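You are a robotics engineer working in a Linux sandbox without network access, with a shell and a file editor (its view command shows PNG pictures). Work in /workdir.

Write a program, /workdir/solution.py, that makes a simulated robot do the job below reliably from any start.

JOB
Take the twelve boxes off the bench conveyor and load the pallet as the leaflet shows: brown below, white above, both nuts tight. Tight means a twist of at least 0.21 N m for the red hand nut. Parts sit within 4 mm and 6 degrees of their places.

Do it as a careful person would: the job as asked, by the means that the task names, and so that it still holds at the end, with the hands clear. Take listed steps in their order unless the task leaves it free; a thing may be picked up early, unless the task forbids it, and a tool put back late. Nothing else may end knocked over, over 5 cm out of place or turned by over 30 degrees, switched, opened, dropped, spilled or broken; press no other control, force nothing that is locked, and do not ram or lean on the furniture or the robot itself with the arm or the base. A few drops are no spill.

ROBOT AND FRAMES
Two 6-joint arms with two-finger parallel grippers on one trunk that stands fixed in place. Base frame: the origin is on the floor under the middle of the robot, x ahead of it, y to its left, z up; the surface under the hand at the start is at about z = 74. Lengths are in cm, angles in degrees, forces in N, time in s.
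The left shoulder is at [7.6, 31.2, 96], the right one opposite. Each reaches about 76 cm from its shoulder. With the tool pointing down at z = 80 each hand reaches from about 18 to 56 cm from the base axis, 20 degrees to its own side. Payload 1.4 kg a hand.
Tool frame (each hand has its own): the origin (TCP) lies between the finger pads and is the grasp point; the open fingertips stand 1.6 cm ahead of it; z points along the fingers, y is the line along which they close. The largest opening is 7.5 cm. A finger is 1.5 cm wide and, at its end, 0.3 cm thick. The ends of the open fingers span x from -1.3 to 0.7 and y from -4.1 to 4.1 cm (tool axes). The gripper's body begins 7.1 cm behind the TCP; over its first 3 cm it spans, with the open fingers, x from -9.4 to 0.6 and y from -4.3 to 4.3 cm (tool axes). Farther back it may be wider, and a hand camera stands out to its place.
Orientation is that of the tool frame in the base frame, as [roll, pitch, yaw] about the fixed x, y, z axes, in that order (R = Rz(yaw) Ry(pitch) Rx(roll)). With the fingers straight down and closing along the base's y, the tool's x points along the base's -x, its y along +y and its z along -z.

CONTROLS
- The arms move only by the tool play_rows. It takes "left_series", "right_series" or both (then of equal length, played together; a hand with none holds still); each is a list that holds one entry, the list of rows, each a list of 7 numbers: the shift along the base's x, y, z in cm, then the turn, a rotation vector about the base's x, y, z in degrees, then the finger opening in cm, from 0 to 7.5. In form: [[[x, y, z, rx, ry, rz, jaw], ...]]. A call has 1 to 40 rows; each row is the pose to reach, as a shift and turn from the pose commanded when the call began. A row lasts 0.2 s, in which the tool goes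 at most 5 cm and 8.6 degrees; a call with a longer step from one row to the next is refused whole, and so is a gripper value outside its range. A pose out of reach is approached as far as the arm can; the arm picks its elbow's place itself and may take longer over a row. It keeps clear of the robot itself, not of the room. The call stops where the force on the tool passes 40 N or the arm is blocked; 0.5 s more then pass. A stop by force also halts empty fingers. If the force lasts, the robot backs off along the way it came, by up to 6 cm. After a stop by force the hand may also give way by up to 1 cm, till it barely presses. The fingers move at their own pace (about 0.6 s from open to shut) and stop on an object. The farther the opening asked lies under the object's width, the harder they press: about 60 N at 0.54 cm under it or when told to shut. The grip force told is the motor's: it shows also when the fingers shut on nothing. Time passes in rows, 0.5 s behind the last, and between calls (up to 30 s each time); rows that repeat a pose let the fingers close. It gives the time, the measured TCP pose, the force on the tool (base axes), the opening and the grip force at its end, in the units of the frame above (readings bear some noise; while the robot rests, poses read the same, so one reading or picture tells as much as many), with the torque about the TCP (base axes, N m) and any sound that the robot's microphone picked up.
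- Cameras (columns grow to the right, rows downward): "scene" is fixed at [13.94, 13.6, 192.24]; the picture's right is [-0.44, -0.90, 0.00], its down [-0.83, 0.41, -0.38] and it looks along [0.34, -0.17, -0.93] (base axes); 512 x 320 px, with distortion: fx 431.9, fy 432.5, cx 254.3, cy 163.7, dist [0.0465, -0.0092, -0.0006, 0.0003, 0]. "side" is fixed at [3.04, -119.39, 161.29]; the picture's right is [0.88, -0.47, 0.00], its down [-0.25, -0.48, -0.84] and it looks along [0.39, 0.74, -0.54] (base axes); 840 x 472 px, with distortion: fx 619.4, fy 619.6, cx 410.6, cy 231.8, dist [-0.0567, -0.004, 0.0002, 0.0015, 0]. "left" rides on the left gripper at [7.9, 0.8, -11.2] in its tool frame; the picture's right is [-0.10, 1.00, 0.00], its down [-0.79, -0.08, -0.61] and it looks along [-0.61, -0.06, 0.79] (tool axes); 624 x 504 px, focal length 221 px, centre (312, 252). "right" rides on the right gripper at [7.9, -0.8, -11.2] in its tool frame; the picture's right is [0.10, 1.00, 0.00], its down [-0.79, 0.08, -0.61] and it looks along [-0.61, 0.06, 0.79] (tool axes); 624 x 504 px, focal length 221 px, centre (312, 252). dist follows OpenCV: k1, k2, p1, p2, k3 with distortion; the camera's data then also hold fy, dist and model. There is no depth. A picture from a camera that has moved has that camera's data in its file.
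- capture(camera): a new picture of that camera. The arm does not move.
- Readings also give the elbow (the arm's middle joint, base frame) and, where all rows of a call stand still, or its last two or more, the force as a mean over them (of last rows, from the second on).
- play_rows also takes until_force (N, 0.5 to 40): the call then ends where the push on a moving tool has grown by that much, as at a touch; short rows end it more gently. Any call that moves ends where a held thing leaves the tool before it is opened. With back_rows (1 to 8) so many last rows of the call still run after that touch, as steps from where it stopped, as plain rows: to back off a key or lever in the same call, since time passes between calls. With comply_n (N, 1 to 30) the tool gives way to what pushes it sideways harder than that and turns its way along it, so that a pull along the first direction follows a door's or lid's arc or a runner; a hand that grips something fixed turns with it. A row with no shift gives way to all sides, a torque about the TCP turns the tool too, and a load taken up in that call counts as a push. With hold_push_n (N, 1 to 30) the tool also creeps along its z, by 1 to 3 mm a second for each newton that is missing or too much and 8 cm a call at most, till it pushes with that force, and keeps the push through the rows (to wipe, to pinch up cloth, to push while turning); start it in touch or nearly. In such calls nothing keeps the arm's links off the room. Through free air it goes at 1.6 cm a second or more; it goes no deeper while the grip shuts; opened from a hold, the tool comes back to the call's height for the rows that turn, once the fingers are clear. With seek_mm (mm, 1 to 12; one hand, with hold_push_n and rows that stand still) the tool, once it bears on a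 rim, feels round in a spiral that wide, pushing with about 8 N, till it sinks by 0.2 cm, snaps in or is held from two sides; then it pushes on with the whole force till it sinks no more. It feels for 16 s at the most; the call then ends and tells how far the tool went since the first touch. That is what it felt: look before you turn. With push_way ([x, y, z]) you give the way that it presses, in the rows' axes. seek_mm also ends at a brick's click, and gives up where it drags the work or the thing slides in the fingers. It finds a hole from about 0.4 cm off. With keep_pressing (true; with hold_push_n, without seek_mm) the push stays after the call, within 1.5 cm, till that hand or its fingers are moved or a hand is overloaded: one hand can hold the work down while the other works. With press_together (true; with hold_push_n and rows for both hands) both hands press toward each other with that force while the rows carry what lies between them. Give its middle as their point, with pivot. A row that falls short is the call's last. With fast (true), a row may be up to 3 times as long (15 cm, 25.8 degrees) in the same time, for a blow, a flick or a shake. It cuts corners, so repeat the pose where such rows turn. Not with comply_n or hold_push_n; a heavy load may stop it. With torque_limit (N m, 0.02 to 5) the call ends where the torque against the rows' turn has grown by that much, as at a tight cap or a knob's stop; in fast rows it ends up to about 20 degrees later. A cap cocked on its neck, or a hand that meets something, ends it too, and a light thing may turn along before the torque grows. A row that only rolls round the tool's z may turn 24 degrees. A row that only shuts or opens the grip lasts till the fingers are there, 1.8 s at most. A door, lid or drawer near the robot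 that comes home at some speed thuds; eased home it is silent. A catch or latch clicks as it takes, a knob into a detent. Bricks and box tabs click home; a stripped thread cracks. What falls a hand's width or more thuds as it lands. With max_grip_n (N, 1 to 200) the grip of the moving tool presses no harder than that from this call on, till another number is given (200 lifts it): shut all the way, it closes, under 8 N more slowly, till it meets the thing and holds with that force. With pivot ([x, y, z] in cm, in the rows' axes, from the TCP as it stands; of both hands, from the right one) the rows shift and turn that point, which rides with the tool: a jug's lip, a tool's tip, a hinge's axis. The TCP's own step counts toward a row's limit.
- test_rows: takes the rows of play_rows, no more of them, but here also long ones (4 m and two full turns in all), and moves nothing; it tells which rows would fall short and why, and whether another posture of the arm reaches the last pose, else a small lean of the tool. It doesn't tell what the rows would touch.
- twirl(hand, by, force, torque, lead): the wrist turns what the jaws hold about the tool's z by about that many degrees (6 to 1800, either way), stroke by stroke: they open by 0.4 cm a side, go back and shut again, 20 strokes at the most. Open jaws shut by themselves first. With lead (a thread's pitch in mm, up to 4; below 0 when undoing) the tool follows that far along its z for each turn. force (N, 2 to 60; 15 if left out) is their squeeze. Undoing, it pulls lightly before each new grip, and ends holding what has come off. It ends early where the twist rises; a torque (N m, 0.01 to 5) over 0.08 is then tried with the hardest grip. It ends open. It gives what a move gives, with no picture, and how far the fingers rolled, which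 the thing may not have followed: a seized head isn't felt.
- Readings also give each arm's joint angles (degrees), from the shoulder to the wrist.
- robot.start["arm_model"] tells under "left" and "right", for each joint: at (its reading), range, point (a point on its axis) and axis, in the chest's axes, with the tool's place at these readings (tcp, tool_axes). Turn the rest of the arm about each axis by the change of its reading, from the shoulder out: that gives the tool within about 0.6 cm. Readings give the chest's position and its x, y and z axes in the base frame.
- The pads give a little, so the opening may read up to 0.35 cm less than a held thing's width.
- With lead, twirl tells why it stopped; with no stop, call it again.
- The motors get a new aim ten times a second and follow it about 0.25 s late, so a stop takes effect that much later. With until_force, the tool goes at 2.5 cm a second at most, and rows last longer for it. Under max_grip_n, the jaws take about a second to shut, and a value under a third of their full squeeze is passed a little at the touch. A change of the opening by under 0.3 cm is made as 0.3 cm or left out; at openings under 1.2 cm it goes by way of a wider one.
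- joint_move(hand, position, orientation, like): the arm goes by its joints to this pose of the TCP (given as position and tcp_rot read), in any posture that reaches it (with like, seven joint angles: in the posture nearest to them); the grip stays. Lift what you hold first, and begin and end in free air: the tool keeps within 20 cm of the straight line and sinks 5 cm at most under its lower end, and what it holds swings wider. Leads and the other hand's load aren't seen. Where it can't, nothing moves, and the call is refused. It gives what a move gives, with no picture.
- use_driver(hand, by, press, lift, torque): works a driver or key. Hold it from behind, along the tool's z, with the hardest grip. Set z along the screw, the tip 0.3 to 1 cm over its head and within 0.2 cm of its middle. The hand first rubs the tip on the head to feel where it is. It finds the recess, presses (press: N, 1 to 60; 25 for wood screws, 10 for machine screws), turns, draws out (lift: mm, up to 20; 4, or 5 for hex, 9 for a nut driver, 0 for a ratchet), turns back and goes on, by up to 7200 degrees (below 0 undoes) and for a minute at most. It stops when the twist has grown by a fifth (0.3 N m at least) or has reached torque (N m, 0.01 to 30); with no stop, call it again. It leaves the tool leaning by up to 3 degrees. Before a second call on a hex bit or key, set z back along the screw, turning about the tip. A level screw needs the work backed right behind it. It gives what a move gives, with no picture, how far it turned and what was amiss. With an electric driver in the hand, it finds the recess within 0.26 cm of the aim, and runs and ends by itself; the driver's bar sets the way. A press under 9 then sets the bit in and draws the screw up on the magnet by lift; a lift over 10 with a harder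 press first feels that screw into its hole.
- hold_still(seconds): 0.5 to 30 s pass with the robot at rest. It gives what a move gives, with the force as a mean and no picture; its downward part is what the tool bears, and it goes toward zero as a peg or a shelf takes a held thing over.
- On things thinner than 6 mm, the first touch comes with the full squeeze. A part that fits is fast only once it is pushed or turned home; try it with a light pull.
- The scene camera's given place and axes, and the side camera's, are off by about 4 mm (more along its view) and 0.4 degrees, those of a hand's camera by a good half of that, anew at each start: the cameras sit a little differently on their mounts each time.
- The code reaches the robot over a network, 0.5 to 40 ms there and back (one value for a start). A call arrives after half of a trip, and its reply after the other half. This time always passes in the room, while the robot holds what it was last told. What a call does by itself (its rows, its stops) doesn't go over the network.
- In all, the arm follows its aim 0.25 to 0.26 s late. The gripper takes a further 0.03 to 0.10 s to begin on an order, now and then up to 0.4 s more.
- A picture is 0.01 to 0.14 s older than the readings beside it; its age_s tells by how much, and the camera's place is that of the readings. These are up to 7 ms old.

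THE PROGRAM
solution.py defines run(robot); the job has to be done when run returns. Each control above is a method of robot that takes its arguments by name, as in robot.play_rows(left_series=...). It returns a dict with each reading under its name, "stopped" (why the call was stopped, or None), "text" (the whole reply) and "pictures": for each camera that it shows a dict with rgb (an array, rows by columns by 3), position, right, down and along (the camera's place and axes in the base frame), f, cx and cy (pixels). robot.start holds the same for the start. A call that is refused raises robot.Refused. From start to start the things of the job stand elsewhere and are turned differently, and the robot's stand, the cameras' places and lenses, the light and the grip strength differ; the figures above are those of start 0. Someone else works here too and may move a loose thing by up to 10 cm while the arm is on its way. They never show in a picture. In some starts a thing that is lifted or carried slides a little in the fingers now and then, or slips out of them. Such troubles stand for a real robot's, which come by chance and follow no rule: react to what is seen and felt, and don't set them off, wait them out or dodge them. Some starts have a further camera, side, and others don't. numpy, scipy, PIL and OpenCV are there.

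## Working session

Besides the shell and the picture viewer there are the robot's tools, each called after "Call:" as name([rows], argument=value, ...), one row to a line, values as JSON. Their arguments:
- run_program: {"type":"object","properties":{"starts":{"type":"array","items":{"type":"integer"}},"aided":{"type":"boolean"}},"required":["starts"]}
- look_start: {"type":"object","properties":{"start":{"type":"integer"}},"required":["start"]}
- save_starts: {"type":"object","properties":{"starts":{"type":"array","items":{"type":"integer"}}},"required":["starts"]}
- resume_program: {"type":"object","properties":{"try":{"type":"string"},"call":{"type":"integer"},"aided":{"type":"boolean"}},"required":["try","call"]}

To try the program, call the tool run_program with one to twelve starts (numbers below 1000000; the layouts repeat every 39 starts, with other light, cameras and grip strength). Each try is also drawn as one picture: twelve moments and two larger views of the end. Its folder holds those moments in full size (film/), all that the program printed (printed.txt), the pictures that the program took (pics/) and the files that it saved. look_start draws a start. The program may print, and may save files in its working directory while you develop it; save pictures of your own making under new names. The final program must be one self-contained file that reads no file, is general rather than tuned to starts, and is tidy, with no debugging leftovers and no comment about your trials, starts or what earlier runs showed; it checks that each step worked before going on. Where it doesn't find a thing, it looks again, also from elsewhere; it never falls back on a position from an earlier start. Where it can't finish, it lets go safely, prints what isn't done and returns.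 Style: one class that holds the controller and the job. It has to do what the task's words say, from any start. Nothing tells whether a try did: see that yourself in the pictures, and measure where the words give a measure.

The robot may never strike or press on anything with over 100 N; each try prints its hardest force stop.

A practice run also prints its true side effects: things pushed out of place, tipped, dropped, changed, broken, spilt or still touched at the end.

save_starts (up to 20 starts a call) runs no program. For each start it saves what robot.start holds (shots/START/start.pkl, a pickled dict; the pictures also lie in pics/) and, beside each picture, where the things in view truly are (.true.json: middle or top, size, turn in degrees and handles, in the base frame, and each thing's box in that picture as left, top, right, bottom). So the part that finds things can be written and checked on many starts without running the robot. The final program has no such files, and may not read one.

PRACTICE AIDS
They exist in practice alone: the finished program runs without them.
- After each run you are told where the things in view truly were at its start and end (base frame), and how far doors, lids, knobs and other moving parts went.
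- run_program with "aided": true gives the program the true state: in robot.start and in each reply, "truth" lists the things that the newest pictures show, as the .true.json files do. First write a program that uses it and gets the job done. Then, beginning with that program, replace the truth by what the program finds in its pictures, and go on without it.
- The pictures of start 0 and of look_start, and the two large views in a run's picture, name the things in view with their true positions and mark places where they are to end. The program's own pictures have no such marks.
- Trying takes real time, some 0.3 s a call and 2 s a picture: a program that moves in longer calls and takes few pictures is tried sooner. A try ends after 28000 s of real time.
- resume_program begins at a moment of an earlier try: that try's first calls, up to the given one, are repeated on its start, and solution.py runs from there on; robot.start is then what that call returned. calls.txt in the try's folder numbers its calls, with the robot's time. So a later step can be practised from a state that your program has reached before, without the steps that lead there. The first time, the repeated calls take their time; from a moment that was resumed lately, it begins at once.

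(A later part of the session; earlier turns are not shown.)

View /workdir/w/a.png

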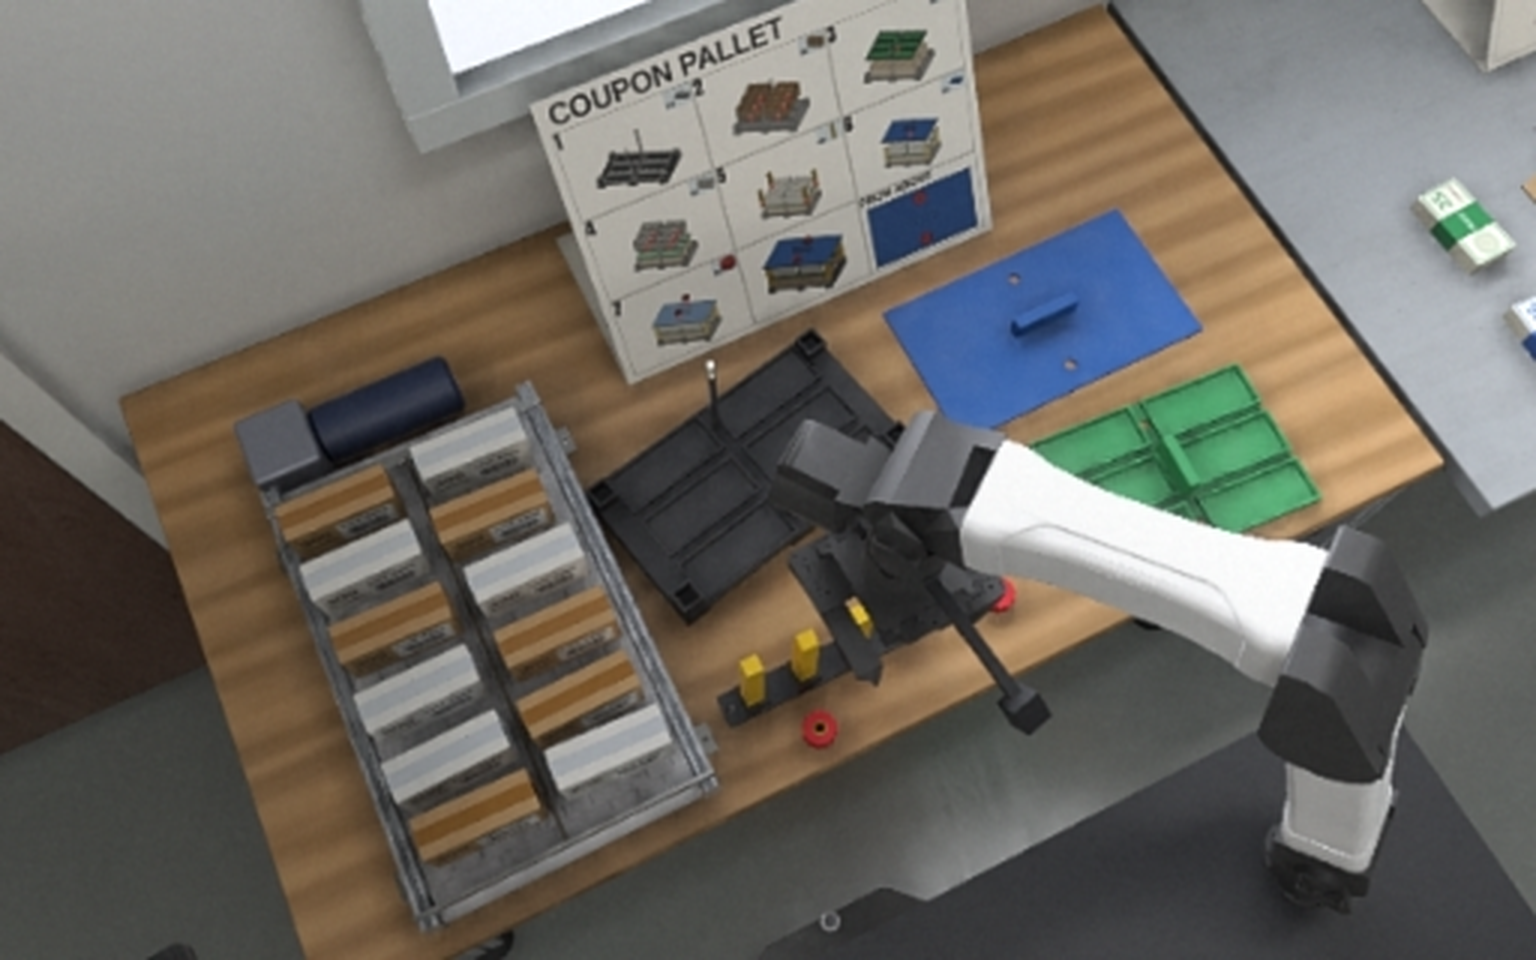

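View /workdir/w/b.png

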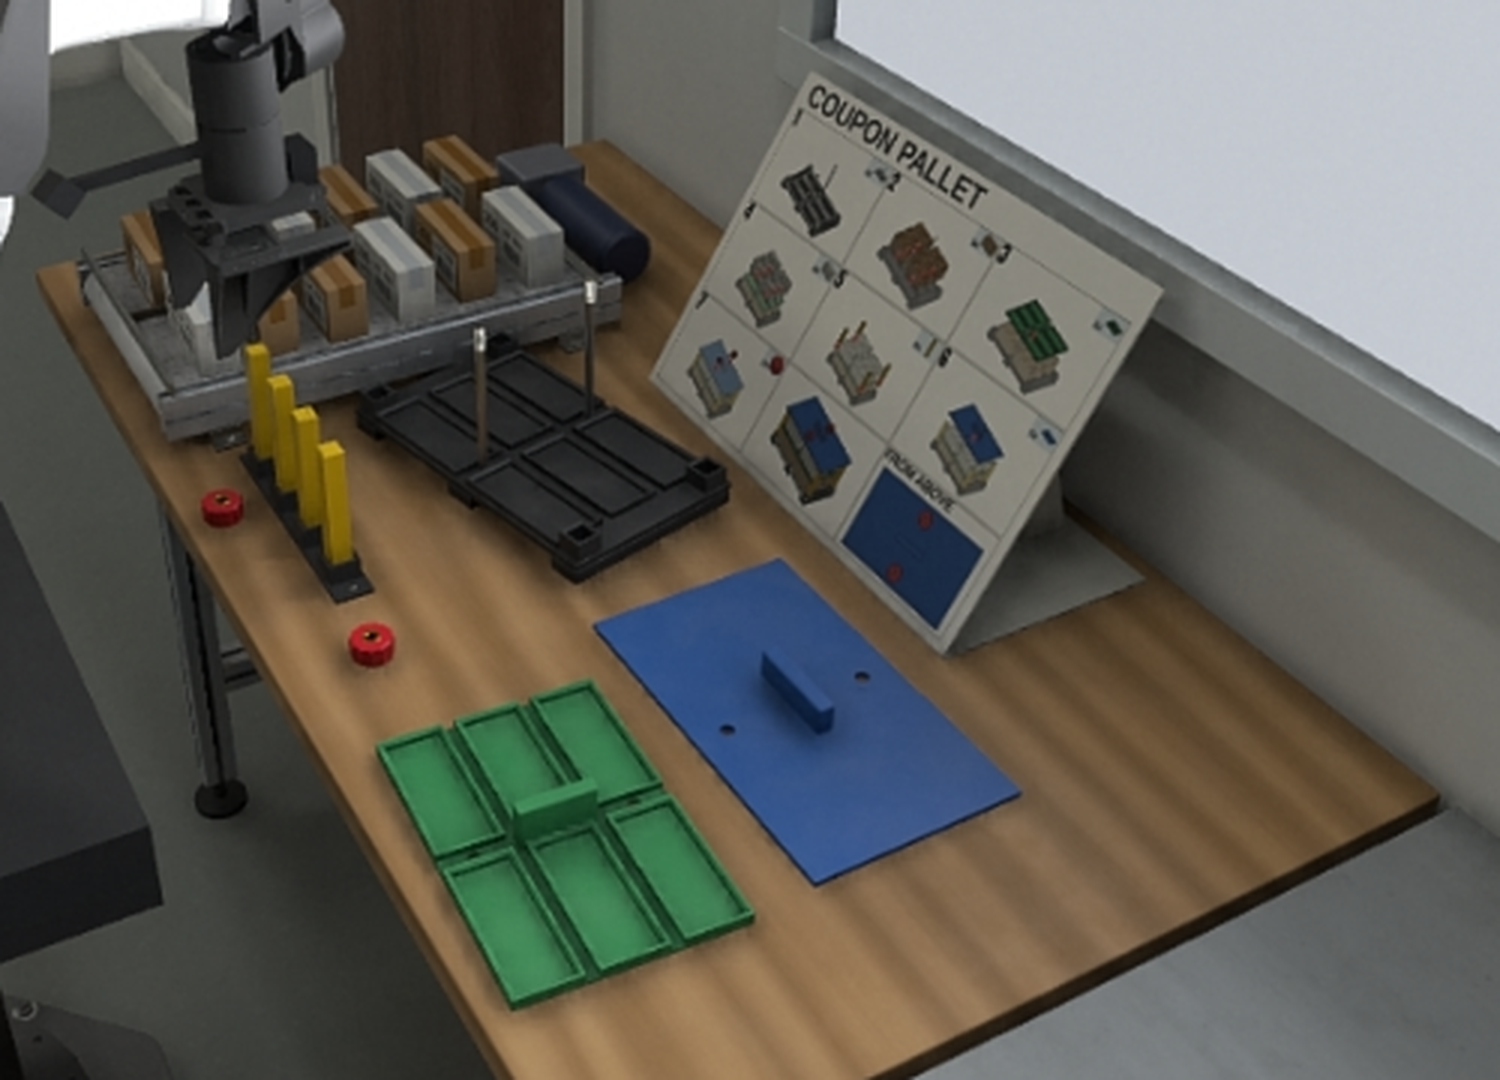

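View /workdir/w/c.png

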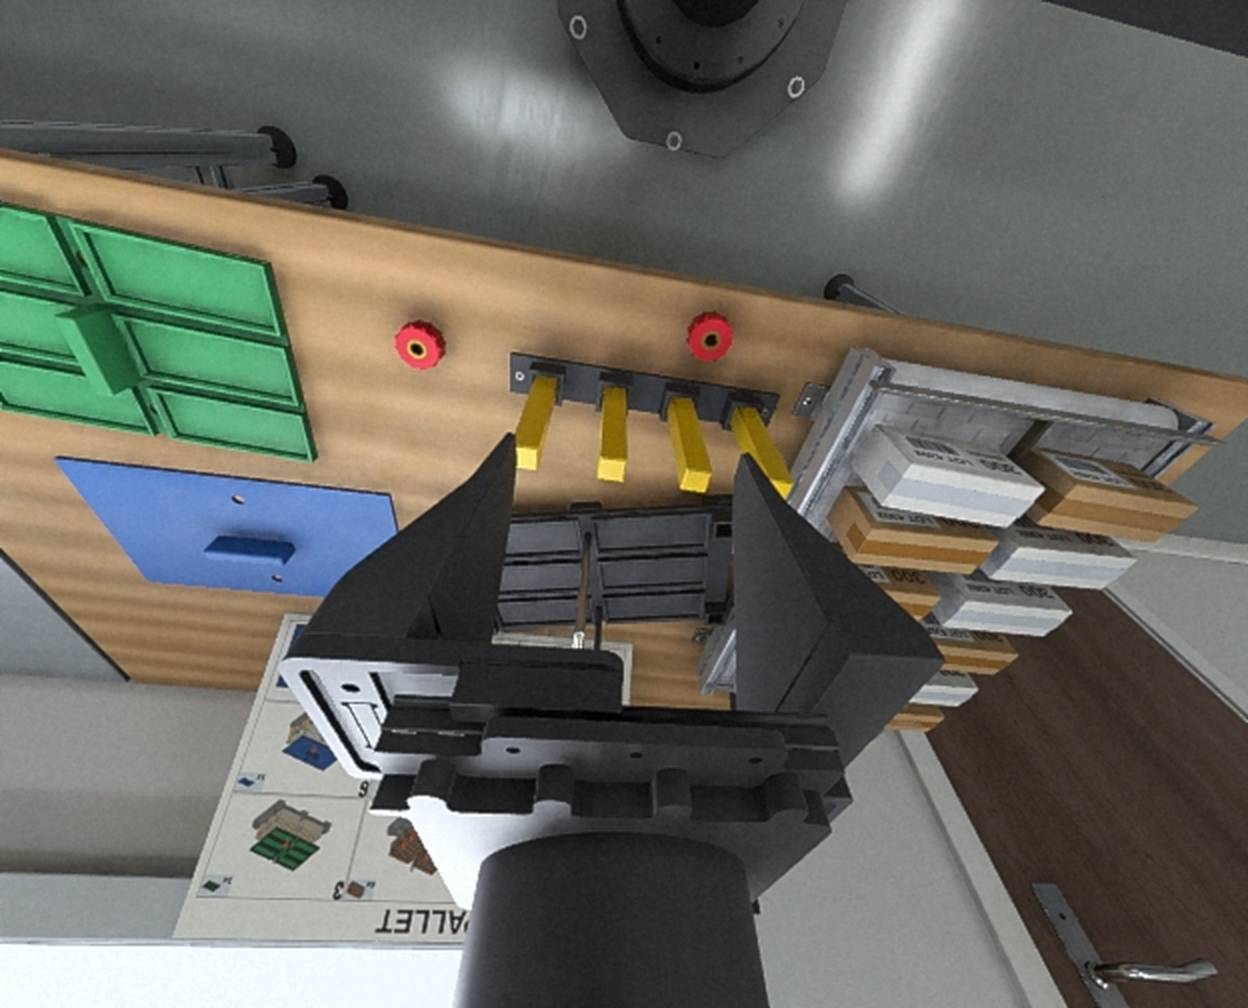

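```bash
cd /workdir; cat > solution.py <<'EOF'
import numpy as np, pickle, time
def run(robot):
    def show(r):
        print(r['time'], r['stopped'], list(r.get('pictures',{})), [ (t['name'][:5],t['centre']) for t in r.get('truth',[])][:20])
    show(robot.start)
    print(robot.start['truth'][0])
    print([m for m in dir(robot) if not m.startswith('_')])
    for s in (2,5,20):
        r=robot.hold_still(seconds=s); show(r)
        r=robot.capture(camera='scene'); show(r)
    print(r['text'])
    r=robot.play_rows(right_series=[[[0,0,2*i,0,0,0,7.5] for i in range(1,5)]])
    print(r['text']); show(r); print(list(r))
    r=robot.test_rows(right_series=[[[4*i,0,0,0,0,0,7.5] for i in range(1,12)]])
    print(r['text']); print(list(r))
EOF
```

```text
(no output)
```

Call:
run_program(starts=[0], aided=true)

```text
start 0: the program crashed; ended at 3 s after 2 calls; force stops 0; side effects: none; picture: runs/003_start0/film.png
truly, at the start (base frame, cm): transit pallet middle [58.9, -7.2, 81.8], turned -77.0 degrees; brown coupon box middle [38.3, 27.6, 81.7], turned -92.0 degrees; white coupon box middle [43.7, 28.0, 81.7], turned -89.0 degrees; white coupon box middle [50.1, 28.1, 81.7], turned -89.0 degrees; brown coupon box middle [56.5, 28.2, 81.7], turned -91.0 degrees; white coupon box middle [63.0, 28.6, 81.7], turned -90.0 degrees; brown coupon box middle [69.1, 28.9, 81.7], turned -90.0 degrees; white coupon box middle [38.5, 15.7, 81.7], turned 88.0 degrees; brown coupon box middle [43.7, 16.2, 81.7], turned -89.0 degrees; brown coupon box middle [50.0, 15.7, 81.7], turned -90.0 degrees; white coupon box middle [56.5, 15.9, 81.7], turned -90.0 degrees; brown coupon box middle [62.8, 16.7, 81.7], turned -92.0 degrees; white coupon box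 middle [69.3, 16.2, 81.7], turned -91.0 degrees; layer plate middle [41.2, -44.4, 75.8], turned -93.0 degrees; corner post middle [39.0, 2.3, 80.2], turned -90.0 degrees; corner post middle [39.0, -2.9, 80.2], turned -90.0 degrees
truly, at the end (base frame, cm): transit pallet middle [58.9, -7.2, 81.8], turned -77.0 degrees; brown coupon box middle [38.3, 27.6, 81.7], turned -92.0 degrees; white coupon box middle [43.7, 28.0, 81.7], turned -89.0 degrees; white coupon box middle [50.1, 28.1, 81.7], turned -89.0 degrees; brown coupon box middle [56.5, 28.2, 81.7], turned -91.0 degrees; white coupon box middle [63.0, 28.6, 81.7], turned -90.0 degrees; brown coupon box middle [69.1, 28.9, 81.7], turned -90.0 degrees; white coupon box middle [38.5, 15.7, 81.7], turned 88.0 degrees; brown coupon box middle [43.7, 16.2, 81.7], turned -89.0 degrees; brown coupon box middle [50.0, 15.7, 81.7], turned -90.0 degrees; white coupon box middle [56.5, 15.9, 81.7], turned -90.0 degrees; brown coupon box middle [62.8, 16.7, 81.7], turned -92.0 degrees; white coupon box middle [69.3, 16.2, 81.7], turned -91.0 degrees; layer plate middle [41.2, -44.4, 75.8], turned -93.0 degrees; corner post middle [39.0, 2.3, 80.2], turned -90.0 degrees; corner post middle [39.0, -2.9, 80.2], turned -90.0 degrees
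0.0 None ['scene', 'right', 'left', 'side'] [('trans', [58.9, -7.2, 81.8]), ('brown', [38.3, 27.6, 81.7]), ('white', [43.7, 28.0, 81.7]), ('white', [50.1, 28.1, 81.7]), ('brown', [56.5, 28.2, 81.7]), ('white', [63.0, 28.6, 81.7]), ('brown', [69.1, 28.9, 81.7]), ('white', [38.5, 15.7, 81.7]), ('brown', [43.7, 16.2, 81.7]), ('brown', [50.0, 15.7, 81.7]), ('white', [56.5, 15.9, 81.7]), ('brown', [62.8, 16.7, 81.7]), ('white', [69.3, 16.2, 81.7]), ('layer', [41.2, -44.4, 75.8]), ('corne', [39.0, 2.3, 80.2]), ('corne', [39.0, -2.9, 80.2])]
{'name': 'transit pallet', 'centre': [58.9, -7.2, 81.8], 'size': [28.4, 16.4, 15.6], 'yaw': -77.0, 'tilt': 0, 'foot_top_z': [74.0, 89.5]}
['Refused', 'start']
2.5 None [] [('trans', [58.9, -7.2, 81.8]), ('brown', [38.3, 27.6, 81.7]), ('white', [43.7, 28.0, 81.7]), ('white', [50.1, 28.1, 81.7]), ('brown', [56.5, 28.2, 81.7]), ('white', [63.0, 28.6, 81.7]), ('brown', [69.1, 28.9, 81.7]), ('white', [38.5, 15.7, 81.7]), ('brown', [43.7, 16.2, 81.7]), ('brown', [50.0, 15.7, 81.7]), ('white', [56.5, 15.9, 81.7]), ('brown', [62.8, 16.7, 81.7]), ('white', [69.3, 16.2, 81.7]), ('layer', [41.2, -44.4, 75.8]), ('corne', [39.0, 2.3, 80.2]), ('corne', [39.0, -2.9, 80.2])]
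Traceback (most recent call last):
  File "solution.py", line 10, in run
    r=robot.capture(camera='scene'); show(r)
                                     ~~~~^^^
  File "solution.py", line 4, in show
    print(r['time'], r['stopped'], list(r.get('pictures',{})), [ (t['name'][:5],t['centre']) for t in r.get('truth',[])][:20])
          ~^^^^^^^^
KeyError: 'time'
```

```bash
cd /workdir; cat > solution.py <<'EOF'
import numpy as np, pickle, time
def run(robot):
    def show(r):
        print(r.get('time'), r.get('stopped'), list(r.get('pictures',{})), [ t['centre'][0] for t in r.get('truth',[])][:20])
    t=time.time()
    r=robot.hold_still(seconds=30); show(r); print(time.time()-t); t=time.time()
    r=robot.capture(camera='scene'); show(r); print(time.time()-t); t=time.time()
    print(r['text'], list(r))
    r=robot.play_rows(right_series=[[[0,0,2*i,0,0,0,7.5] for i in range(1,5)]]); print(time.time()-t); t=time.time()
    print(r['text']); show(r); print(list(r))
    r=robot.test_rows(right_series=[[[4*i,0,0,0,0,0,7.5] for i in range(1,12)]])
    print(r['text']); print(list(r))
    r=robot.capture(camera='right'); show(r); print(time.time()-t); t=time.time()
    print(r['text'], list(r))
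EOF
ls runs/003_start0 runs/003_start0/*
```

```text
runs/003_start0/calls.txt
runs/003_start0/film.png
runs/003_start0/printed.txt
runs/003_start0/solution.py

runs/003_start0:
calls.txt
film
film.png
pics
printed.txt
solution.py

runs/003_start0/film:
00_0s.png
01_0s.png
02_0s.png
03_3s.png
04_3s.png
05_3s.png
06_3s.png
07_3s.png
08_3s.png
09_3s.png
10_3s.png
11_3s.png

runs/003_start0/pics:
000_left.json
000_left.png
000_right.json
000_right.png
000_scene.json
000_scene.png
000_side.json
000_side.png
002_scene.json
002_scene.png
```

Call:
run_program(starts=[0], aided=true)

```text
start 0: the program ran to its end; ended at 32 s after 5 calls; force stops 0; side effects: none; picture: runs/004_start0/film.png
truly, at the start (base frame, cm): transit pallet middle [58.9, -7.2, 81.8], turned -77.0 degrees; brown coupon box middle [38.3, 27.6, 81.7], turned -92.0 degrees; white coupon box middle [43.7, 28.0, 81.7], turned -89.0 degrees; white coupon box middle [50.1, 28.1, 81.7], turned -89.0 degrees; brown coupon box middle [56.5, 28.2, 81.7], turned -91.0 degrees; white coupon box middle [63.0, 28.6, 81.7], turned -90.0 degrees; brown coupon box middle [69.1, 28.9, 81.7], turned -90.0 degrees; white coupon box middle [38.5, 15.7, 81.7], turned 88.0 degrees; brown coupon box middle [43.7, 16.2, 81.7], turned -89.0 degrees; brown coupon box middle [50.0, 15.7, 81.7], turned -90.0 degrees; white coupon box middle [56.5, 15.9, 81.7], turned -90.0 degrees; brown coupon box middle [62.8, 16.7, 81.7], turned -92.0 degrees; white coupon box middle [69.3, 16.2, 81.7], turned -91.0 degrees; layer plate middle [41.2, -44.4, 75.8], turned -93.0 degrees; corner post middle [39.0, 2.3, 80.2], turned -90.0 degrees; corner post middle [39.0, -2.9, 80.2], turned -90.0 degrees
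truly, at the end (base frame, cm): transit pallet middle [58.9, -7.2, 81.8], turned -77.0 degrees; brown coupon box middle [38.3, 27.6, 81.7], turned -92.0 degrees; white coupon box middle [43.7, 28.0, 81.7], turned -89.0 degrees; white coupon box middle [50.1, 28.1, 81.7], turned -89.0 degrees; brown coupon box middle [56.5, 28.2, 81.7], turned -91.0 degrees; white coupon box middle [63.0, 28.6, 81.7], turned -90.0 degrees; brown coupon box middle [69.1, 28.9, 81.7], turned -90.0 degrees; white coupon box middle [38.5, 15.7, 81.7], turned 88.0 degrees; brown coupon box middle [43.7, 16.2, 81.7], turned -89.0 degrees; brown coupon box middle [50.0, 15.7, 81.7], turned -90.0 degrees; white coupon box middle [56.5, 15.9, 81.7], turned -90.0 degrees; brown coupon box middle [62.8, 16.7, 81.7], turned -92.0 degrees; white coupon box middle [69.3, 16.2, 81.7], turned -91.0 degrees; layer plate middle [41.2, -44.4, 75.8], turned -93.0 degrees; corner post middle [39.0, 2.3, 80.2], turned -90.0 degrees; corner post middle [39.0, -2.9, 80.2], turned -90.0 degrees
30.5 None [] [58.9, 38.3, 43.7, 50.1, 56.5, 63.0, 69.1, 38.5, 43.7, 50.0, 56.5, 62.8, 69.3, 41.2, 39.0, 39.0]
14.26064419746399
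None None ['scene'] [58.9, 38.3, 43.7, 50.1, 56.5, 63.0, 69.1, 38.5, 43.7, 50.0, 56.5, 62.8, 69.3, 41.2, 39.0, 39.0]
1.210991621017456
taken ['stopped', 'text', 'taken', 'truth', 'pictures']
0.7350246906280518
time: 31.7
left_position: [24.42, 48.45, 100.19]
left_tcp_rot: [178.7, -0.2, -179.7]
left_wrist_force: [0.1, 0.4, -0.4]
left_torque: [0.03, 0.02, 0.01]
left_opening: 7.5
left_gripper_force: 0.0
left_joint angles: [-38.3, 4.2, 0.0, 95.3, 79.9, 91.2, -38.0]
left_elbow: [9.1, 32.39, 122.3]
right_position: [32.2, -8.63, 101.57]
right_tcp_rot: [179.3, 0.5, -179.9]
right_wrist_force: [-1.7, -0.7, -1.8]
right_torque: [0.0, 0.05, -0.05]
right_opening: 7.5
right_gripper_force: 0.1
right_joint angles: [34.8, 22.9, 0.0, 68.7, 87.5, 89.7, 34.7]
right_elbow: [16.1, -23.01, 120.29]
right hand out of reach, approached as far as the arm can: row 3 (row 3: joint 4 at its end (1 is at the shoulder); short by 1.1 cm and 0.0 degrees)
right joints allow a turn about the tool's z of: [80.0, -10.0]
chest position: [0.02, 0.01, 96.0]
chest axes: [[1.0, 0.0, 0.0], [0.0, 1.0, 0.0], [0.0, 0.0, 1.0]]
31.7 None [] [58.9, 38.3, 43.7, 50.1, 56.5, 63.0, 69.1, 38.5, 43.7, 50.0, 56.5, 62.8, 69.3, 41.2, 39.0, 39.0]
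['stopped', 'text', 'time', 'left_position', 'left_tcp_rot', 'left_wrist_force', 'left_torque', 'left_opening', 'left_gripper_force', 'left_joint angles', 'left_elbow', 'right_position', 'right_tcp_rot', 'right_wrist_force', 'right_torque', 'right_opening', 'right_gripper_force', 'right_joint angles', 'right_elbow', 'right hand out of reach, approached as far as the arm can', "right joints allow a turn about the tool's z of", 'chest position', 'chest axes', 'truth', 'pictures']
right hand would fall short: row 1, 2, 3, 4, 5, 6, 7, 8, 9, 10, 11 (row 1: joint 4 at its end (1 is at the shoulder); short by 3.1 cm and 0.0 degrees; no clear posture reaches the last pose from here)
['stopped', 'text', 'right hand would fall short', 'truth', 'pictures']
None None ['right'] [58.9, 38.3, 43.7, 50.1, 56.5, 63.0, 69.1, 38.5, 43.7, 50.0, 56.5, 62.8, 69.3, 41.2, 39.0, 39.0]
0.9592773914337158
taken ['stopped', 'text', 'taken', 'truth', 'pictures']
```

```bash
cd /workdir; cat > w/kin0.py <<'EOF'
import pickle, numpy as np
np.set_printoptions(precision=3,suppress=True,linewidth=200)
for h in ('left','right'):
    rows=[]
    for s in range(39):
        m=pickle.load(open(f'shots/{s}/start.pkl','rb'))['arm_model'][h]
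        P=np.array(m['point']);A=np.array(m['axis']);q=np.array(m['at']);T=np.array(m['tcp']);R=np.array(m['tool_axes'])
        n=A[1]; r=np.cross(n,[0,0,1]); az=np.degrees(np.arctan2(r[1],r[0]))
        pl=lambda p: np.array([(p-P[0])@r,(p-P[0])@n,p[2]])
        S,E,W,Y,Ro=[pl(P[i]) for i in (1,3,4,5,6)]
        u=E-S;f=W-E
        a5=A[5]; d=np.cross(n,a5); d*=-np.sign(d[2])
        el=lambda v: np.degrees(np.arctan2(v[2],v[0]))
        dp=np.array([d@r,d@n,d[2]])
        x,y,z=R
        l3=(P[5]-P[4])@d
        # wrist point
        k=np.linalg.lstsq(np.c_[A[5],-A[6]],P[6]-P[5],rcond=None)[0]; Pw=P[5]+k[0]*A[5]
        a=np.cross(d,n)
        rows.append([az-q[0]*(1 if h=='right' else -1),*S,np.hypot(u[0],u[2]),np.hypot(f[0],f[2]),el(u)+q[1],el(u)-el(f)-q[3],el(f)-el(dp)-q[4],l3,(Pw-P[4])@a,pl(Pw)[1],*(R@(T-Pw)),np.degrees(np.arcsin(z@n))-(q[5]-90)*(1 if h=='left' else -1), np.degrees(np.arctan2(y@a,-x@a))-q[6]*(1 if h=='right' else -1), a@r])
    rows=np.array(rows);print(h);print(rows.mean(0));print(rows.std(0))
EOF
python3 w/kin0.py
```

```text
left
[  0.      2.     -0.002   0.     26.4    25.224  90.    -13.761  13.761   7.4    -0.001   0.001   4.4    -0.001  16.63    0.001  -0.001   1.   ]
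[0.003 0.003 0.003 0.    0.003 0.003 0.007 0.013 0.011 0.004 0.004 0.003 0.004 0.004 0.004 0.003 0.003 0.   ]
right
[  0.      2.      0.002   0.     26.4    25.223  89.998 -13.763  13.761   7.4     0.001   0.      4.401  -0.001  16.63    0.001   0.      1.   ]
[0.003 0.002 0.003 0.    0.003 0.004 0.007 0.012 0.01  0.003 0.005 0.003 0.004 0.003 0.005 0.003 0.004 0.   ]
```

```bash
cd /workdir; cat > w/base.py <<'EOF'
import numpy as np, cv2, pickle, time
from scipy.spatial.transform import Rotation as Rot
SIDE={'left':1.0,'right':-1.0}
L1,L2,L3,TOOL=26.4,25.224,7.4,np.array([4.4,0,16.63])
BEND=np.radians(13.761)
def pose(R=np.eye(3),p=(0,0,0)):
    T=np.eye(4);T[:3,:3]=R;T[:3,3]=p;return T
def inv(T):
    return pose(T[:3,:3].T,-T[:3,:3].T@T[:3,3])
def rv(v): return cv2.Rodrigues(np.radians(np.asarray(v,float)))[0]
def rvec(R): return np.degrees(Rot.from_matrix(R).as_rotvec())
def fk(hand,q):
    az,q2,q3,q4,w,ro=np.radians(q)
    r=np.array([np.cos(az),np.sin(az),0]);n=np.array([-r[1],r[0],0]);up=np.array([0,0,1.])
    v=lambda e:np.cos(e)*r+np.sin(e)*up
    e1=np.pi/2-q2;d=v(e1-q3-q4)
    P=np.array([6,30*SIDE[hand],96])+2*r+L1*v(e1)+L2*v(e1-q3+BEND)+L3*d
    z=np.cos(w)*d+np.sin(w)*n;a=np.cross(d,n);b=np.cross(a,z)
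    x=-np.cos(ro)*a+np.sin(ro)*b;y=np.cross(z,x)
    R=np.c_[x,y,z];return pose(R,P+R@TOOL)
LO=np.array([-148,-88,14,-88,-88,-118.]);HI=np.array([148,118,175,88,88,118.])
def ik(hand,T):
    R=T[:3,:3];P=T[:3,3]-R@TOOL-[6,30*SIDE[hand],96]
    az=np.arctan2(P[1],P[0]);r=np.array([np.cos(az),np.sin(az),0]);n=np.array([-r[1],r[0],0])
    z=R[:,2];w=np.arcsin(np.clip(z@n,-1,1));e3=np.arctan2(z[2],z@r)
    a=-np.sin(e3)*r+np.cos(e3)*np.array([0,0,1.])
    ro=np.arctan2(R[:,1]@a,-R[:,0]@a)
    u=P@r-2-L3*np.cos(e3);h=P[2]-L3*np.sin(e3)
    c=(u*u+h*h-L1*L1-L2*L2)/(2*L1*L2)
    if abs(c)>1: return None
    b=np.arccos(c);e1=np.arctan2(h,u)+np.arctan2(L2*np.sin(b),L1+L2*c)
    q3=b+BEND
    return np.degrees([az,np.pi/2-e1,q3,e1-q3-e3,w,ro])
def ok(hand,T,m=2):
    q=ik(hand,T);return q is not None and (q>LO+m).all() and (q<HI-m).all()
def joints(hand,r):
    a=r[hand+'_joint angles'];s=SIDE[hand]
    return np.array([-s*a[0],a[1],a[3],a[4],s*(a[5]-90),-s*a[6]])
def read(hand,r):
    return pose(Rot.from_euler('xyz',r[hand+'_tcp_rot'],degrees=True).as_matrix(),r[hand+'_position'])
DOWN=np.diag([-1.,1,-1])
def tool(p,yaw=0,lean=0,leandir=None):
    ld=np.radians(yaw if leandir is None else leandir)
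    return pose(rv(lean*np.array([np.sin(ld),-np.cos(ld),0]))@rv([0,0,yaw])@DOWN,p)
def campose(p):
    R=np.c_[p['right'],p['down'],p['along']];u,_,vt=np.linalg.svd(R);return pose(u@vt,p['position'])
def intr(p):
    return np.array([[p['f'],0,p['cx']],[0,p.get('fy',p['f']),p['cy']],[0,0,1.]]),np.array(p.get('dist',np.zeros(5)),float)
def ray(p,uv):
    K,D=intr(p);x=cv2.undistortPoints(np.array([[uv]],float),K,D)[0,0];T=campose(p);d=T[:3,:3]@[x[0],x[1],1];return T[:3,3],d/np.linalg.norm(d)
def onplane(p,uv,z):
    o,d=ray(p,uv);return o+d*(z-o[2])/d[2]
def tri(rays):
    A=sum(np.eye(3)-np.outer(d,d) for o,d in rays);b=sum((np.eye(3)-np.outer(d,d))@o for o,d in rays);return np.linalg.solve(A,b)
class Probe:
    def __init__(s,robot):
        s.robot=robot;s.last=robot.start;s.log=[]
        s.cmd={h:read(h,robot.start) for h in SIDE};s.jaw={h:7.5 for h in SIDE}
    def play(s,hand,poses,jaw=None,**kw):
        if jaw is not None: s.jaw[hand]=jaw
        for i in range(0,len(poses),40):
            C=s.cmd[hand];ch=poses[i:i+40]
            rows=[[*map(float,T[:3,3]-C[:3,3]),*map(float,rvec(T[:3,:3]@C[:3,:3].T)),s.jaw[hand]] for T in ch]
            s.last=s.robot.play_rows(**{hand+'_series':[rows]},**kw);s.cmd[hand]=ch[-1]
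            s.log.append(dict(kind='move',hand=hand,cmd=ch[-1],reply={k:v for k,v in s.last.items() if k!='pictures'}))
            extra=[l for l in s.last['text'].split('\n') if not l.startswith(('time','left_','right_','chest'))and 'joints allow' not in l]
            if extra: print(hand,s.last['time'],extra)
            if s.last['stopped']: print('stopped',s.last['stopped']);break
        return s.last
    def line(s,A,B,step=4,turn=7):
        w=rvec(B[:3,:3]@A[:3,:3].T);d=B[:3,3]-A[:3,3]
        n=int(max(1,np.ceil(np.linalg.norm(d)/step),np.ceil(np.linalg.norm(w)/turn)))
        return [pose(rv(w*i/n)@A[:3,:3],A[:3,3]+d*i/n) for i in range(1,n+1)]
    def go(s,hand,*Ts,jaw=None,step=4,turn=7,hold=1,**kw):
        ps=[];A=s.cmd[hand]
        for B in Ts: ps+=s.line(A,B,step,turn);A=B
        return s.play(hand,ps+[A]*hold,jaw,**kw)
    def jgo(s,hand,B,jaw=None):
        a=ik(hand,s.cmd[hand]);b=ik(hand,B);n=1
        while True:
            ps=[fk(hand,a+(b-a)*i/n) for i in range(n+1)]
            if all(len(s.line(x,y))==1 for x,y in zip(ps,ps[1:])): break
            n+=1
        return s.play(hand,ps[1:]+[B],jaw)
    def snap(s,cam,tag=''):
        r=s.robot.capture(camera=cam);p=r['pictures'][cam]
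        s.log.append(dict(kind='pic',cam=cam,tag=tag,pic=p,truth=r.get('truth'),cmd=dict(s.cmd),reply={k:v for k,v in s.last.items() if k!='pictures'}))
        return p
    def err(s,hand):
        T=read(hand,s.last);C=s.cmd[hand]
        return f"t{s.last['time']} dp {np.round(T[:3,3]-C[:3,3],2)} dr {np.round(rvec(T[:3,:3]@C[:3,:3].T),1)} dq {np.round(ik(hand,T)-ik(hand,C),1)} F {s.last[hand+'_wrist_force']} o {s.last[hand+'_opening']}"
    def save(s): pickle.dump(s.log,open('log.pkl','wb'))
EOF
cat > w/t1.py <<'EOF'
from base import *
np.set_printoptions(precision=2,suppress=True,linewidth=200)
s=pickle.load(open('../shots/0/start.pkl','rb'))
for h in SIDE:
    q=joints(h,s);print(q,ik(h,read(h,s)),np.abs(fk(h,q)-read(h,s)).max())
sc,sd=s['pictures']['scene'],s['pictures']['side']
for n,a,b in [('leaf bl',(630,382),(650,382)),('leaf br',(990,228),(947,655)),('leaf tl',(530,105),(810,72)),('lid',(885,315),(780,558)),('lid',(1118,210),(1020,795)),('lid',(1200,325),(815,885)),('hole',(1014,279),(862,677)),('hole',(1070,364),(727,730)),('nut',(819,727),(222,500)),('rod',(710,365),(590,285)),('table',(1108,5),(1438,797)),('table',(122,400),(603,142)),('conv',(718,785),(158,405)),('conv',(525,385),(620,280))]:
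    print(n,tri([ray(sc,np.array(a)/3-.5),ray(sd,np.array(b)/3+[219.5,99.5])]))
for i in range(4):
    s=pickle.load(open(f'../shots/{i}/start.pkl','rb'))
    for h in SIDE:
        X=inv(read(h,s))@campose(s['pictures'][h]);print(h,X[:3,3],rvec(X[:3,:3]),{k:v for k,v in s['pictures'][h].items() if k in('f','cx','cy','fy','dist')})
EOF
cd w; python3 t1.py
```

```text
[38.3  4.2 95.3 79.9  1.1 38. ] [38.31  4.2  95.3  79.85  1.15 38.02] 0.029179181508474983
[34.8 22.4 80.7 76.6  0.3 34.7] [34.86 22.39 80.69 76.6   0.27 34.76] 0.026737211793433246
leaf bl [73.59 -0.41 74.02]
leaf br [ 73.66 -42.37  74.29]
leaf tl [ 88.37  -0.3  100.34]
lid [ 69.26 -27.37  74.33]
lid [ 69.52 -55.73  74.2 ]
lid [ 53.65 -55.82  74.16]
hole [ 67.   -41.47  74.33]
hole [ 55.83 -41.58  74.28]
nut [33.75 -1.61 75.26]
rod [64.58 -5.79 88.78]
table [ 93.53 -69.07  74.34]
table [94.27 46.23 73.42]
conv [32.37  8.98 78.59]
conv [75.69  9.43 78.7 ]
left [  7.93   0.79 -11.19] [-28.44 -31.3   91.9 ] {'f': 220.7, 'cx': 312.0, 'cy': 252.0}
right [  7.96  -0.89 -11.19] [-30.59 -27.64  81.21] {'f': 220.7, 'cx': 312.0, 'cy': 252.0}
left [  7.95   0.74 -11.17] [-28.44 -31.36  91.79] {'f': 220.7, 'cx': 312.0, 'cy': 252.0}
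right [  8.06  -0.8  -11.19] [-30.57 -27.73  81.14] {'f': 220.7, 'cx': 312.0, 'cy': 252.0}
left [  7.93   0.8  -11.18] [-28.45 -31.3   91.75] {'f': 220.7, 'cx': 312.0, 'cy': 252.0}
right [  7.82  -0.86 -11.21] [-30.6  -27.65  81.12] {'f': 220.7, 'cx': 312.0, 'cy': 252.0}
left [  7.93   0.77 -11.16] [-28.41 -31.36  91.77] {'f': 220.7, 'cx': 312.0, 'cy': 252.0}
right [  8.03  -0.84 -11.18] [-30.59 -27.71  81.13] {'f': 220.7, 'cx': 312.0, 'cy': 252.0}
```

```bash
cd /workdir; cat > w/e1.py <<'EOF'
VR=[((30,-30,98),0,10),((44,-18,100),0,45),((56,-26,92),0,45),((58,-14,97),10,45),((62,-26,98),0,55),((56,-30,86),0,40),
 ((44,-36,90),0,0),((46,-36,83),0,0),((46,-36,83),80,0),((46,-40,85),-80,0),((30,-40,90),0,0),((28,-40,83),0,0),((28,-40,83),70,0),((28,-44,84),-90,0),
 ((26,-24,90),0,0),((24,-18,82),60,0),((24,-16,93),60,0),((26,-2,92),20,0),((36,-8,96),0,0),((45,-8,96),0,15,30),((52,-6,96),0,25,20),((46,-6,95),90,20,50),((46,-14,94),90,10,40),((46,-20,94),90,0),((44,-20,85),90,0),((44,-20,95),90,0),((44,-14,95),-60,10,20),((36,-30,98),0,10),((20,-50,98),-50,0)]
VL=[((30,30,98),0,0),((40,27,94),0,0),((40,27,92),-90,0),((28,27,90),-90,0),((22.3,32.9,88),-90,0),((50,27,92),-90,5,0),((56,27,94),0,25),((40,27,92),90,0),((30,10,94),-60,0),((42,0,96),-90,20,-50),((30,30,98),0,0),((20,50,98),50,0)]
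def run(robot):
    P=Probe(robot)
    for h,V in (('right',VR),('left',VL)):
        for i,v in enumerate(V):
            T=tool(*v)
            P.jgo(h,T);print(h,i,P.err(h));P.snap(h,f'{h}{i}')
    P.snap('scene');P.snap('side');P.save()
if __name__=='__main__':
    for h,V in (('right',VR),('left',VL)):
        for v in V:
            if not ok(h,tool(*v)): print(h,v,ik(h,tool(*v)))
EOF
cat w/base.py w/e1.py > solution.py; python3 solution.py
```

```text
(no output)
```

Call:
run_program(starts=[6], aided=true)

```text
start 6: the program ran to its end; ended at 99 s after 84 calls; force stops 0; side effects: none; picture: runs/005_start6/film.png
truly, at the start (base frame, cm): transit pallet middle [46.3, -6.1, 81.8], turned -90.0 degrees; brown coupon box middle [22.3, 32.9, 81.7], turned -90.0 degrees; white coupon box middle [27.8, 33.7, 81.7], turned -89.0 degrees; white coupon box middle [35.7, 33.0, 81.7], turned -95.0 degrees; brown coupon box middle [41.5, 33.2, 81.7], turned -91.0 degrees; white coupon box middle [48.1, 34.4, 81.9], turned 99.0 degrees; brown coupon box middle [54.3, 32.8, 81.7], turned -91.0 degrees; white coupon box middle [22.5, 20.8, 81.7], turned -96.0 degrees; brown coupon box middle [28.9, 21.7, 81.7], turned -88.0 degrees; brown coupon box middle [34.3, 21.3, 81.7], turned -90.0 degrees; white coupon box middle [40.6, 21.0, 81.7], turned -92.0 degrees; brown coupon box middle [48.1, 20.3, 81.7], turned -92.0 degrees; white coupon box middle [54.3, 21.2, 81.7], turned -91.0 degrees; layer plate middle [27.4, -40.2, 75.8], turned -91.0 degrees; corner post middle [24.0, 7.3, 80.2], turned -90.0 degrees; corner post middle [24.0, 2.1, 80.2], turned -90.0 degrees
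truly, at the end (base frame, cm): transit pallet middle [46.3, -6.1, 81.8], turned -90.0 degrees; brown coupon box middle [22.3, 32.9, 81.7], turned -90.0 degrees; white coupon box middle [27.8, 33.7, 81.7], turned -89.0 degrees; white coupon box middle [35.7, 33.0, 81.7], turned -95.0 degrees; brown coupon box middle [41.5, 33.2, 81.7], turned -91.0 degrees; white coupon box middle [48.1, 34.4, 81.9], turned 99.0 degrees; brown coupon box middle [54.3, 32.8, 81.7], turned -91.0 degrees; white coupon box middle [22.5, 20.8, 81.7], turned -96.0 degrees; brown coupon box middle [28.9, 21.7, 81.7], turned -88.0 degrees; brown coupon box middle [34.3, 21.3, 81.7], turned -90.0 degrees; white coupon box middle [40.6, 21.0, 81.7], turned -92.0 degrees; brown coupon box middle [48.1, 20.3, 81.7], turned -92.0 degrees; white coupon box middle [54.3, 21.2, 81.7], turned -91.0 degrees; layer plate middle [27.4, -40.2, 75.8], turned -91.0 degrees; corner post middle [24.0, 7.3, 80.2], turned -90.0 degrees; corner post middle [24.0, 2.1, 80.2], turned -90.0 degrees
 0.4] F [0.9, 0.5, 0.2] o 7.51
right 20 t47.7 dp [0.16 0.19 0.21] dr [0.1 0.2 0.1] dq [ 0.   1.3 -2.7  1.6  0.2 -0. ] F [-6.2, -2.3, -3.5] o 7.51
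right 21 t51.1 dp [-0.02 -0.15 -0.37] dr [-0.4  0.4 -0.1] dq [-0.1  0.4  0.1  0.1 -0.1  0. ] F [2.3, 1.1, 1.6] o 7.51
right 22 t52.5 dp [ 0.03  0.48 -0.29] dr [ 0.2 -0.  -0. ] dq [ 0.5  0.5 -0.2 -0.5  0.1  0.6] F [-4.2, -1.7, -1.8] o 7.51
right 23 t53.7 dp [ 0.13  0.23 -0.06] dr [ 0.6 -0.3 -0.3] dq [ 0.   0.  -0.  -0.5  0.5  0.3] F [-6.7, -1.3, -2.1] o 7.51
right 24 t55.1 dp [-0.12 -0.02 -0.11] dr [-0.   0.5  0. ] dq [-0.   0.2 -0.1  0.4  0.2 -0. ] F [3.3, 0.9, 0.3] o 7.51
right 25 t56.5 dp [-0.13  0.26 -0.18] dr [0.1 0.4 0. ] dq [ 0.3  0.3 -0.   0.1  0.2  0.3] F [-0.2, -0.6, -1.6] o 7.51
right 26 t61.7 dp [-0.12  0.09 -0.32] dr [-0.3  0.4  0.3] dq [ 0.2  0.3  0.2 -0.1 -0.2 -0.1] F [0.9, 0.2, 0.6] o 7.51
right 27 t64.3 dp [ 0.08  0.04 -0.1 ] dr [-0.1 -0.1 -0.2] dq [ 0.1  0.1  0.1 -0.3 -0.2  0.3] F [1.5, 1.4, 0.8] o 7.51
right 28 t66.7 dp [ 0.04 -0.17 -0.18] dr [-0.4  0.  -0.3] dq [-0.   0.1  0.3 -0.7 -0.3  0.3] F [2.3, -0.9, 0.8] o 7.51
left 0 t68.2 dp [-0.02 -0.1  -0.13] dr [ 0.3  0.4 -0. ] dq [-0.4  0.3  0.   0.1  0.3 -0.4] F [1.8, -1.0, 0.5] o 7.51
left 1 t69.6 dp [-0.14  0.14 -0.08] dr [ 0.2  0.4 -0.3] dq [0.1 0.1 0.1 0.2 0.2 0.4] F [-0.7, 0.5, -1.2] o 7.51
left 2 t73.0 dp [-0.04  0.05 -0.22] dr [-0.   0.3  0.2] dq [ 0.1  0.3  0.1 -0.1 -0.1 -0.1] F [3.5, -0.3, 1.6] o 7.51
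left 3 t74.6 dp [ 0.05  0.29 -0.21] dr [-0.1  0.  -0.2] dq [ 0.8  0.   0.5 -0.5 -0.1  1. ] F [1.2, 0.7, -0.2] o 7.51
left 4 t76.0 dp [ 0.46  0.19 -0.03] dr [ 0.  -0.8  0.1] dq [ 0.7  0.3 -0.1 -1.   0.1  0.6] F [0.6, -0.6, -0.2] o 7.51
left 5 t78.6 dp [-0.03  0.14 -0.18] dr [-0.4 -0.1 -0.2] dq [ 0.3 -0.3  0.9 -0.7 -0.4  0.5] F [-6.9, 0.9, -1.6] o 7.51
left 6 t82.2 dp [-0.11 -0.1   0.1 ] dr [ 0.   0.2 -0.4] dq [-0.1 -0.  -0.2  0.4 -0.1  0.3] F [-2.6, 0.9, -0.9] o 7.51
left 7 t85.9 dp [ 0.05 -0.1  -0.17] dr [ 0.3 -0.1 -0.6] dq [-0.3  0.2  0.1 -0.4  0.3  0.3] F [0.5, 0.0, 1.1] o 7.51
left 8 t91.1 dp [ 0.1   0.21 -0.02] dr [-0.2 -0.1  0.4] dq [ 0.4 -0.3  0.4 -0.3 -0.1  0. ] F [-1.2, 1.3, -0.2] o 7.51
left 9 t93.1 dp [ 0.03  0.35 -0.05] dr [0.1 0.1 0.2] dq [ 0.3 -0.4  0.8 -0.2 -0.   0.1] F [-1.0, 0.8, -0.6] o 7.51
left 10 t96.7 dp [ 0.25 -0.18  0.13] dr [-0.2 -0.3 -0.4] dq [-0.3  0.3 -0.6  0.1 -0.2  0.1] F [1.0, -0.9, -0.6] o 7.51
left 11 t99.1 dp [-0.24  0.09  0.07] dr [-0.  -0.   0.2] dq [ 0.5 -0.1 -0.   0.2 -0.   0.3] F [0.2, 0.3, -0.2] o 7.51
```

```bash
cd /workdir; ls runs/005_start6; cat > w/view.py <<'EOF'
import pickle,cv2,numpy as np,glob
def load(run):
    f=glob.glob(f'/workdir/runs/{run:03d}_*/**/log.pkl',recursive=True)[0]
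    return pickle.load(open(f,'rb'))
def pics(run): return [e for e in load(run) if e['kind']=='pic']
def sheet(ims,cols,name='a',labels=None):
    h=max(i.shape[0] for i in ims);w=max(i.shape[1] for i in ims);rows=-(-len(ims)//cols)
    S=np.zeros((rows*h,cols*w,3),np.uint8)
    for k,i in enumerate(ims):
        i=np.ascontiguousarray(i).copy()
        if labels: cv2.putText(i,str(labels[k]),(3,14),0,.5,(255,255,0),1)
        S[k//cols*h:k//cols*h+i.shape[0],k%cols*w:k%cols*w+i.shape[1]]=i
    cv2.imwrite(f'/workdir/w/{name}.png',S[...,::-1])
def zoom(im,box,k,gamma=1):
    x0,y0,x1,y1=box;c=cv2.resize(im[y0:y1,x0:x1],None,fx=k,fy=k,interpolation=cv2.INTER_CUBIC)
    return (255*(c/255.)**gamma).astype(np.uint8)
EOF
cd w; python3 -c "
from view import *
P=pics(5)
sheet([cv2.resize(e['pic']['rgb'][:400],None,fx=.5,fy=.5,interpolation=cv2.INTER_AREA) for e in P[:40]],6,'a',[e['tag'] for e in P])
"
```

```text
calls.txt
film
film.png
log.pkl
pics
printed.txt
solution.py
```

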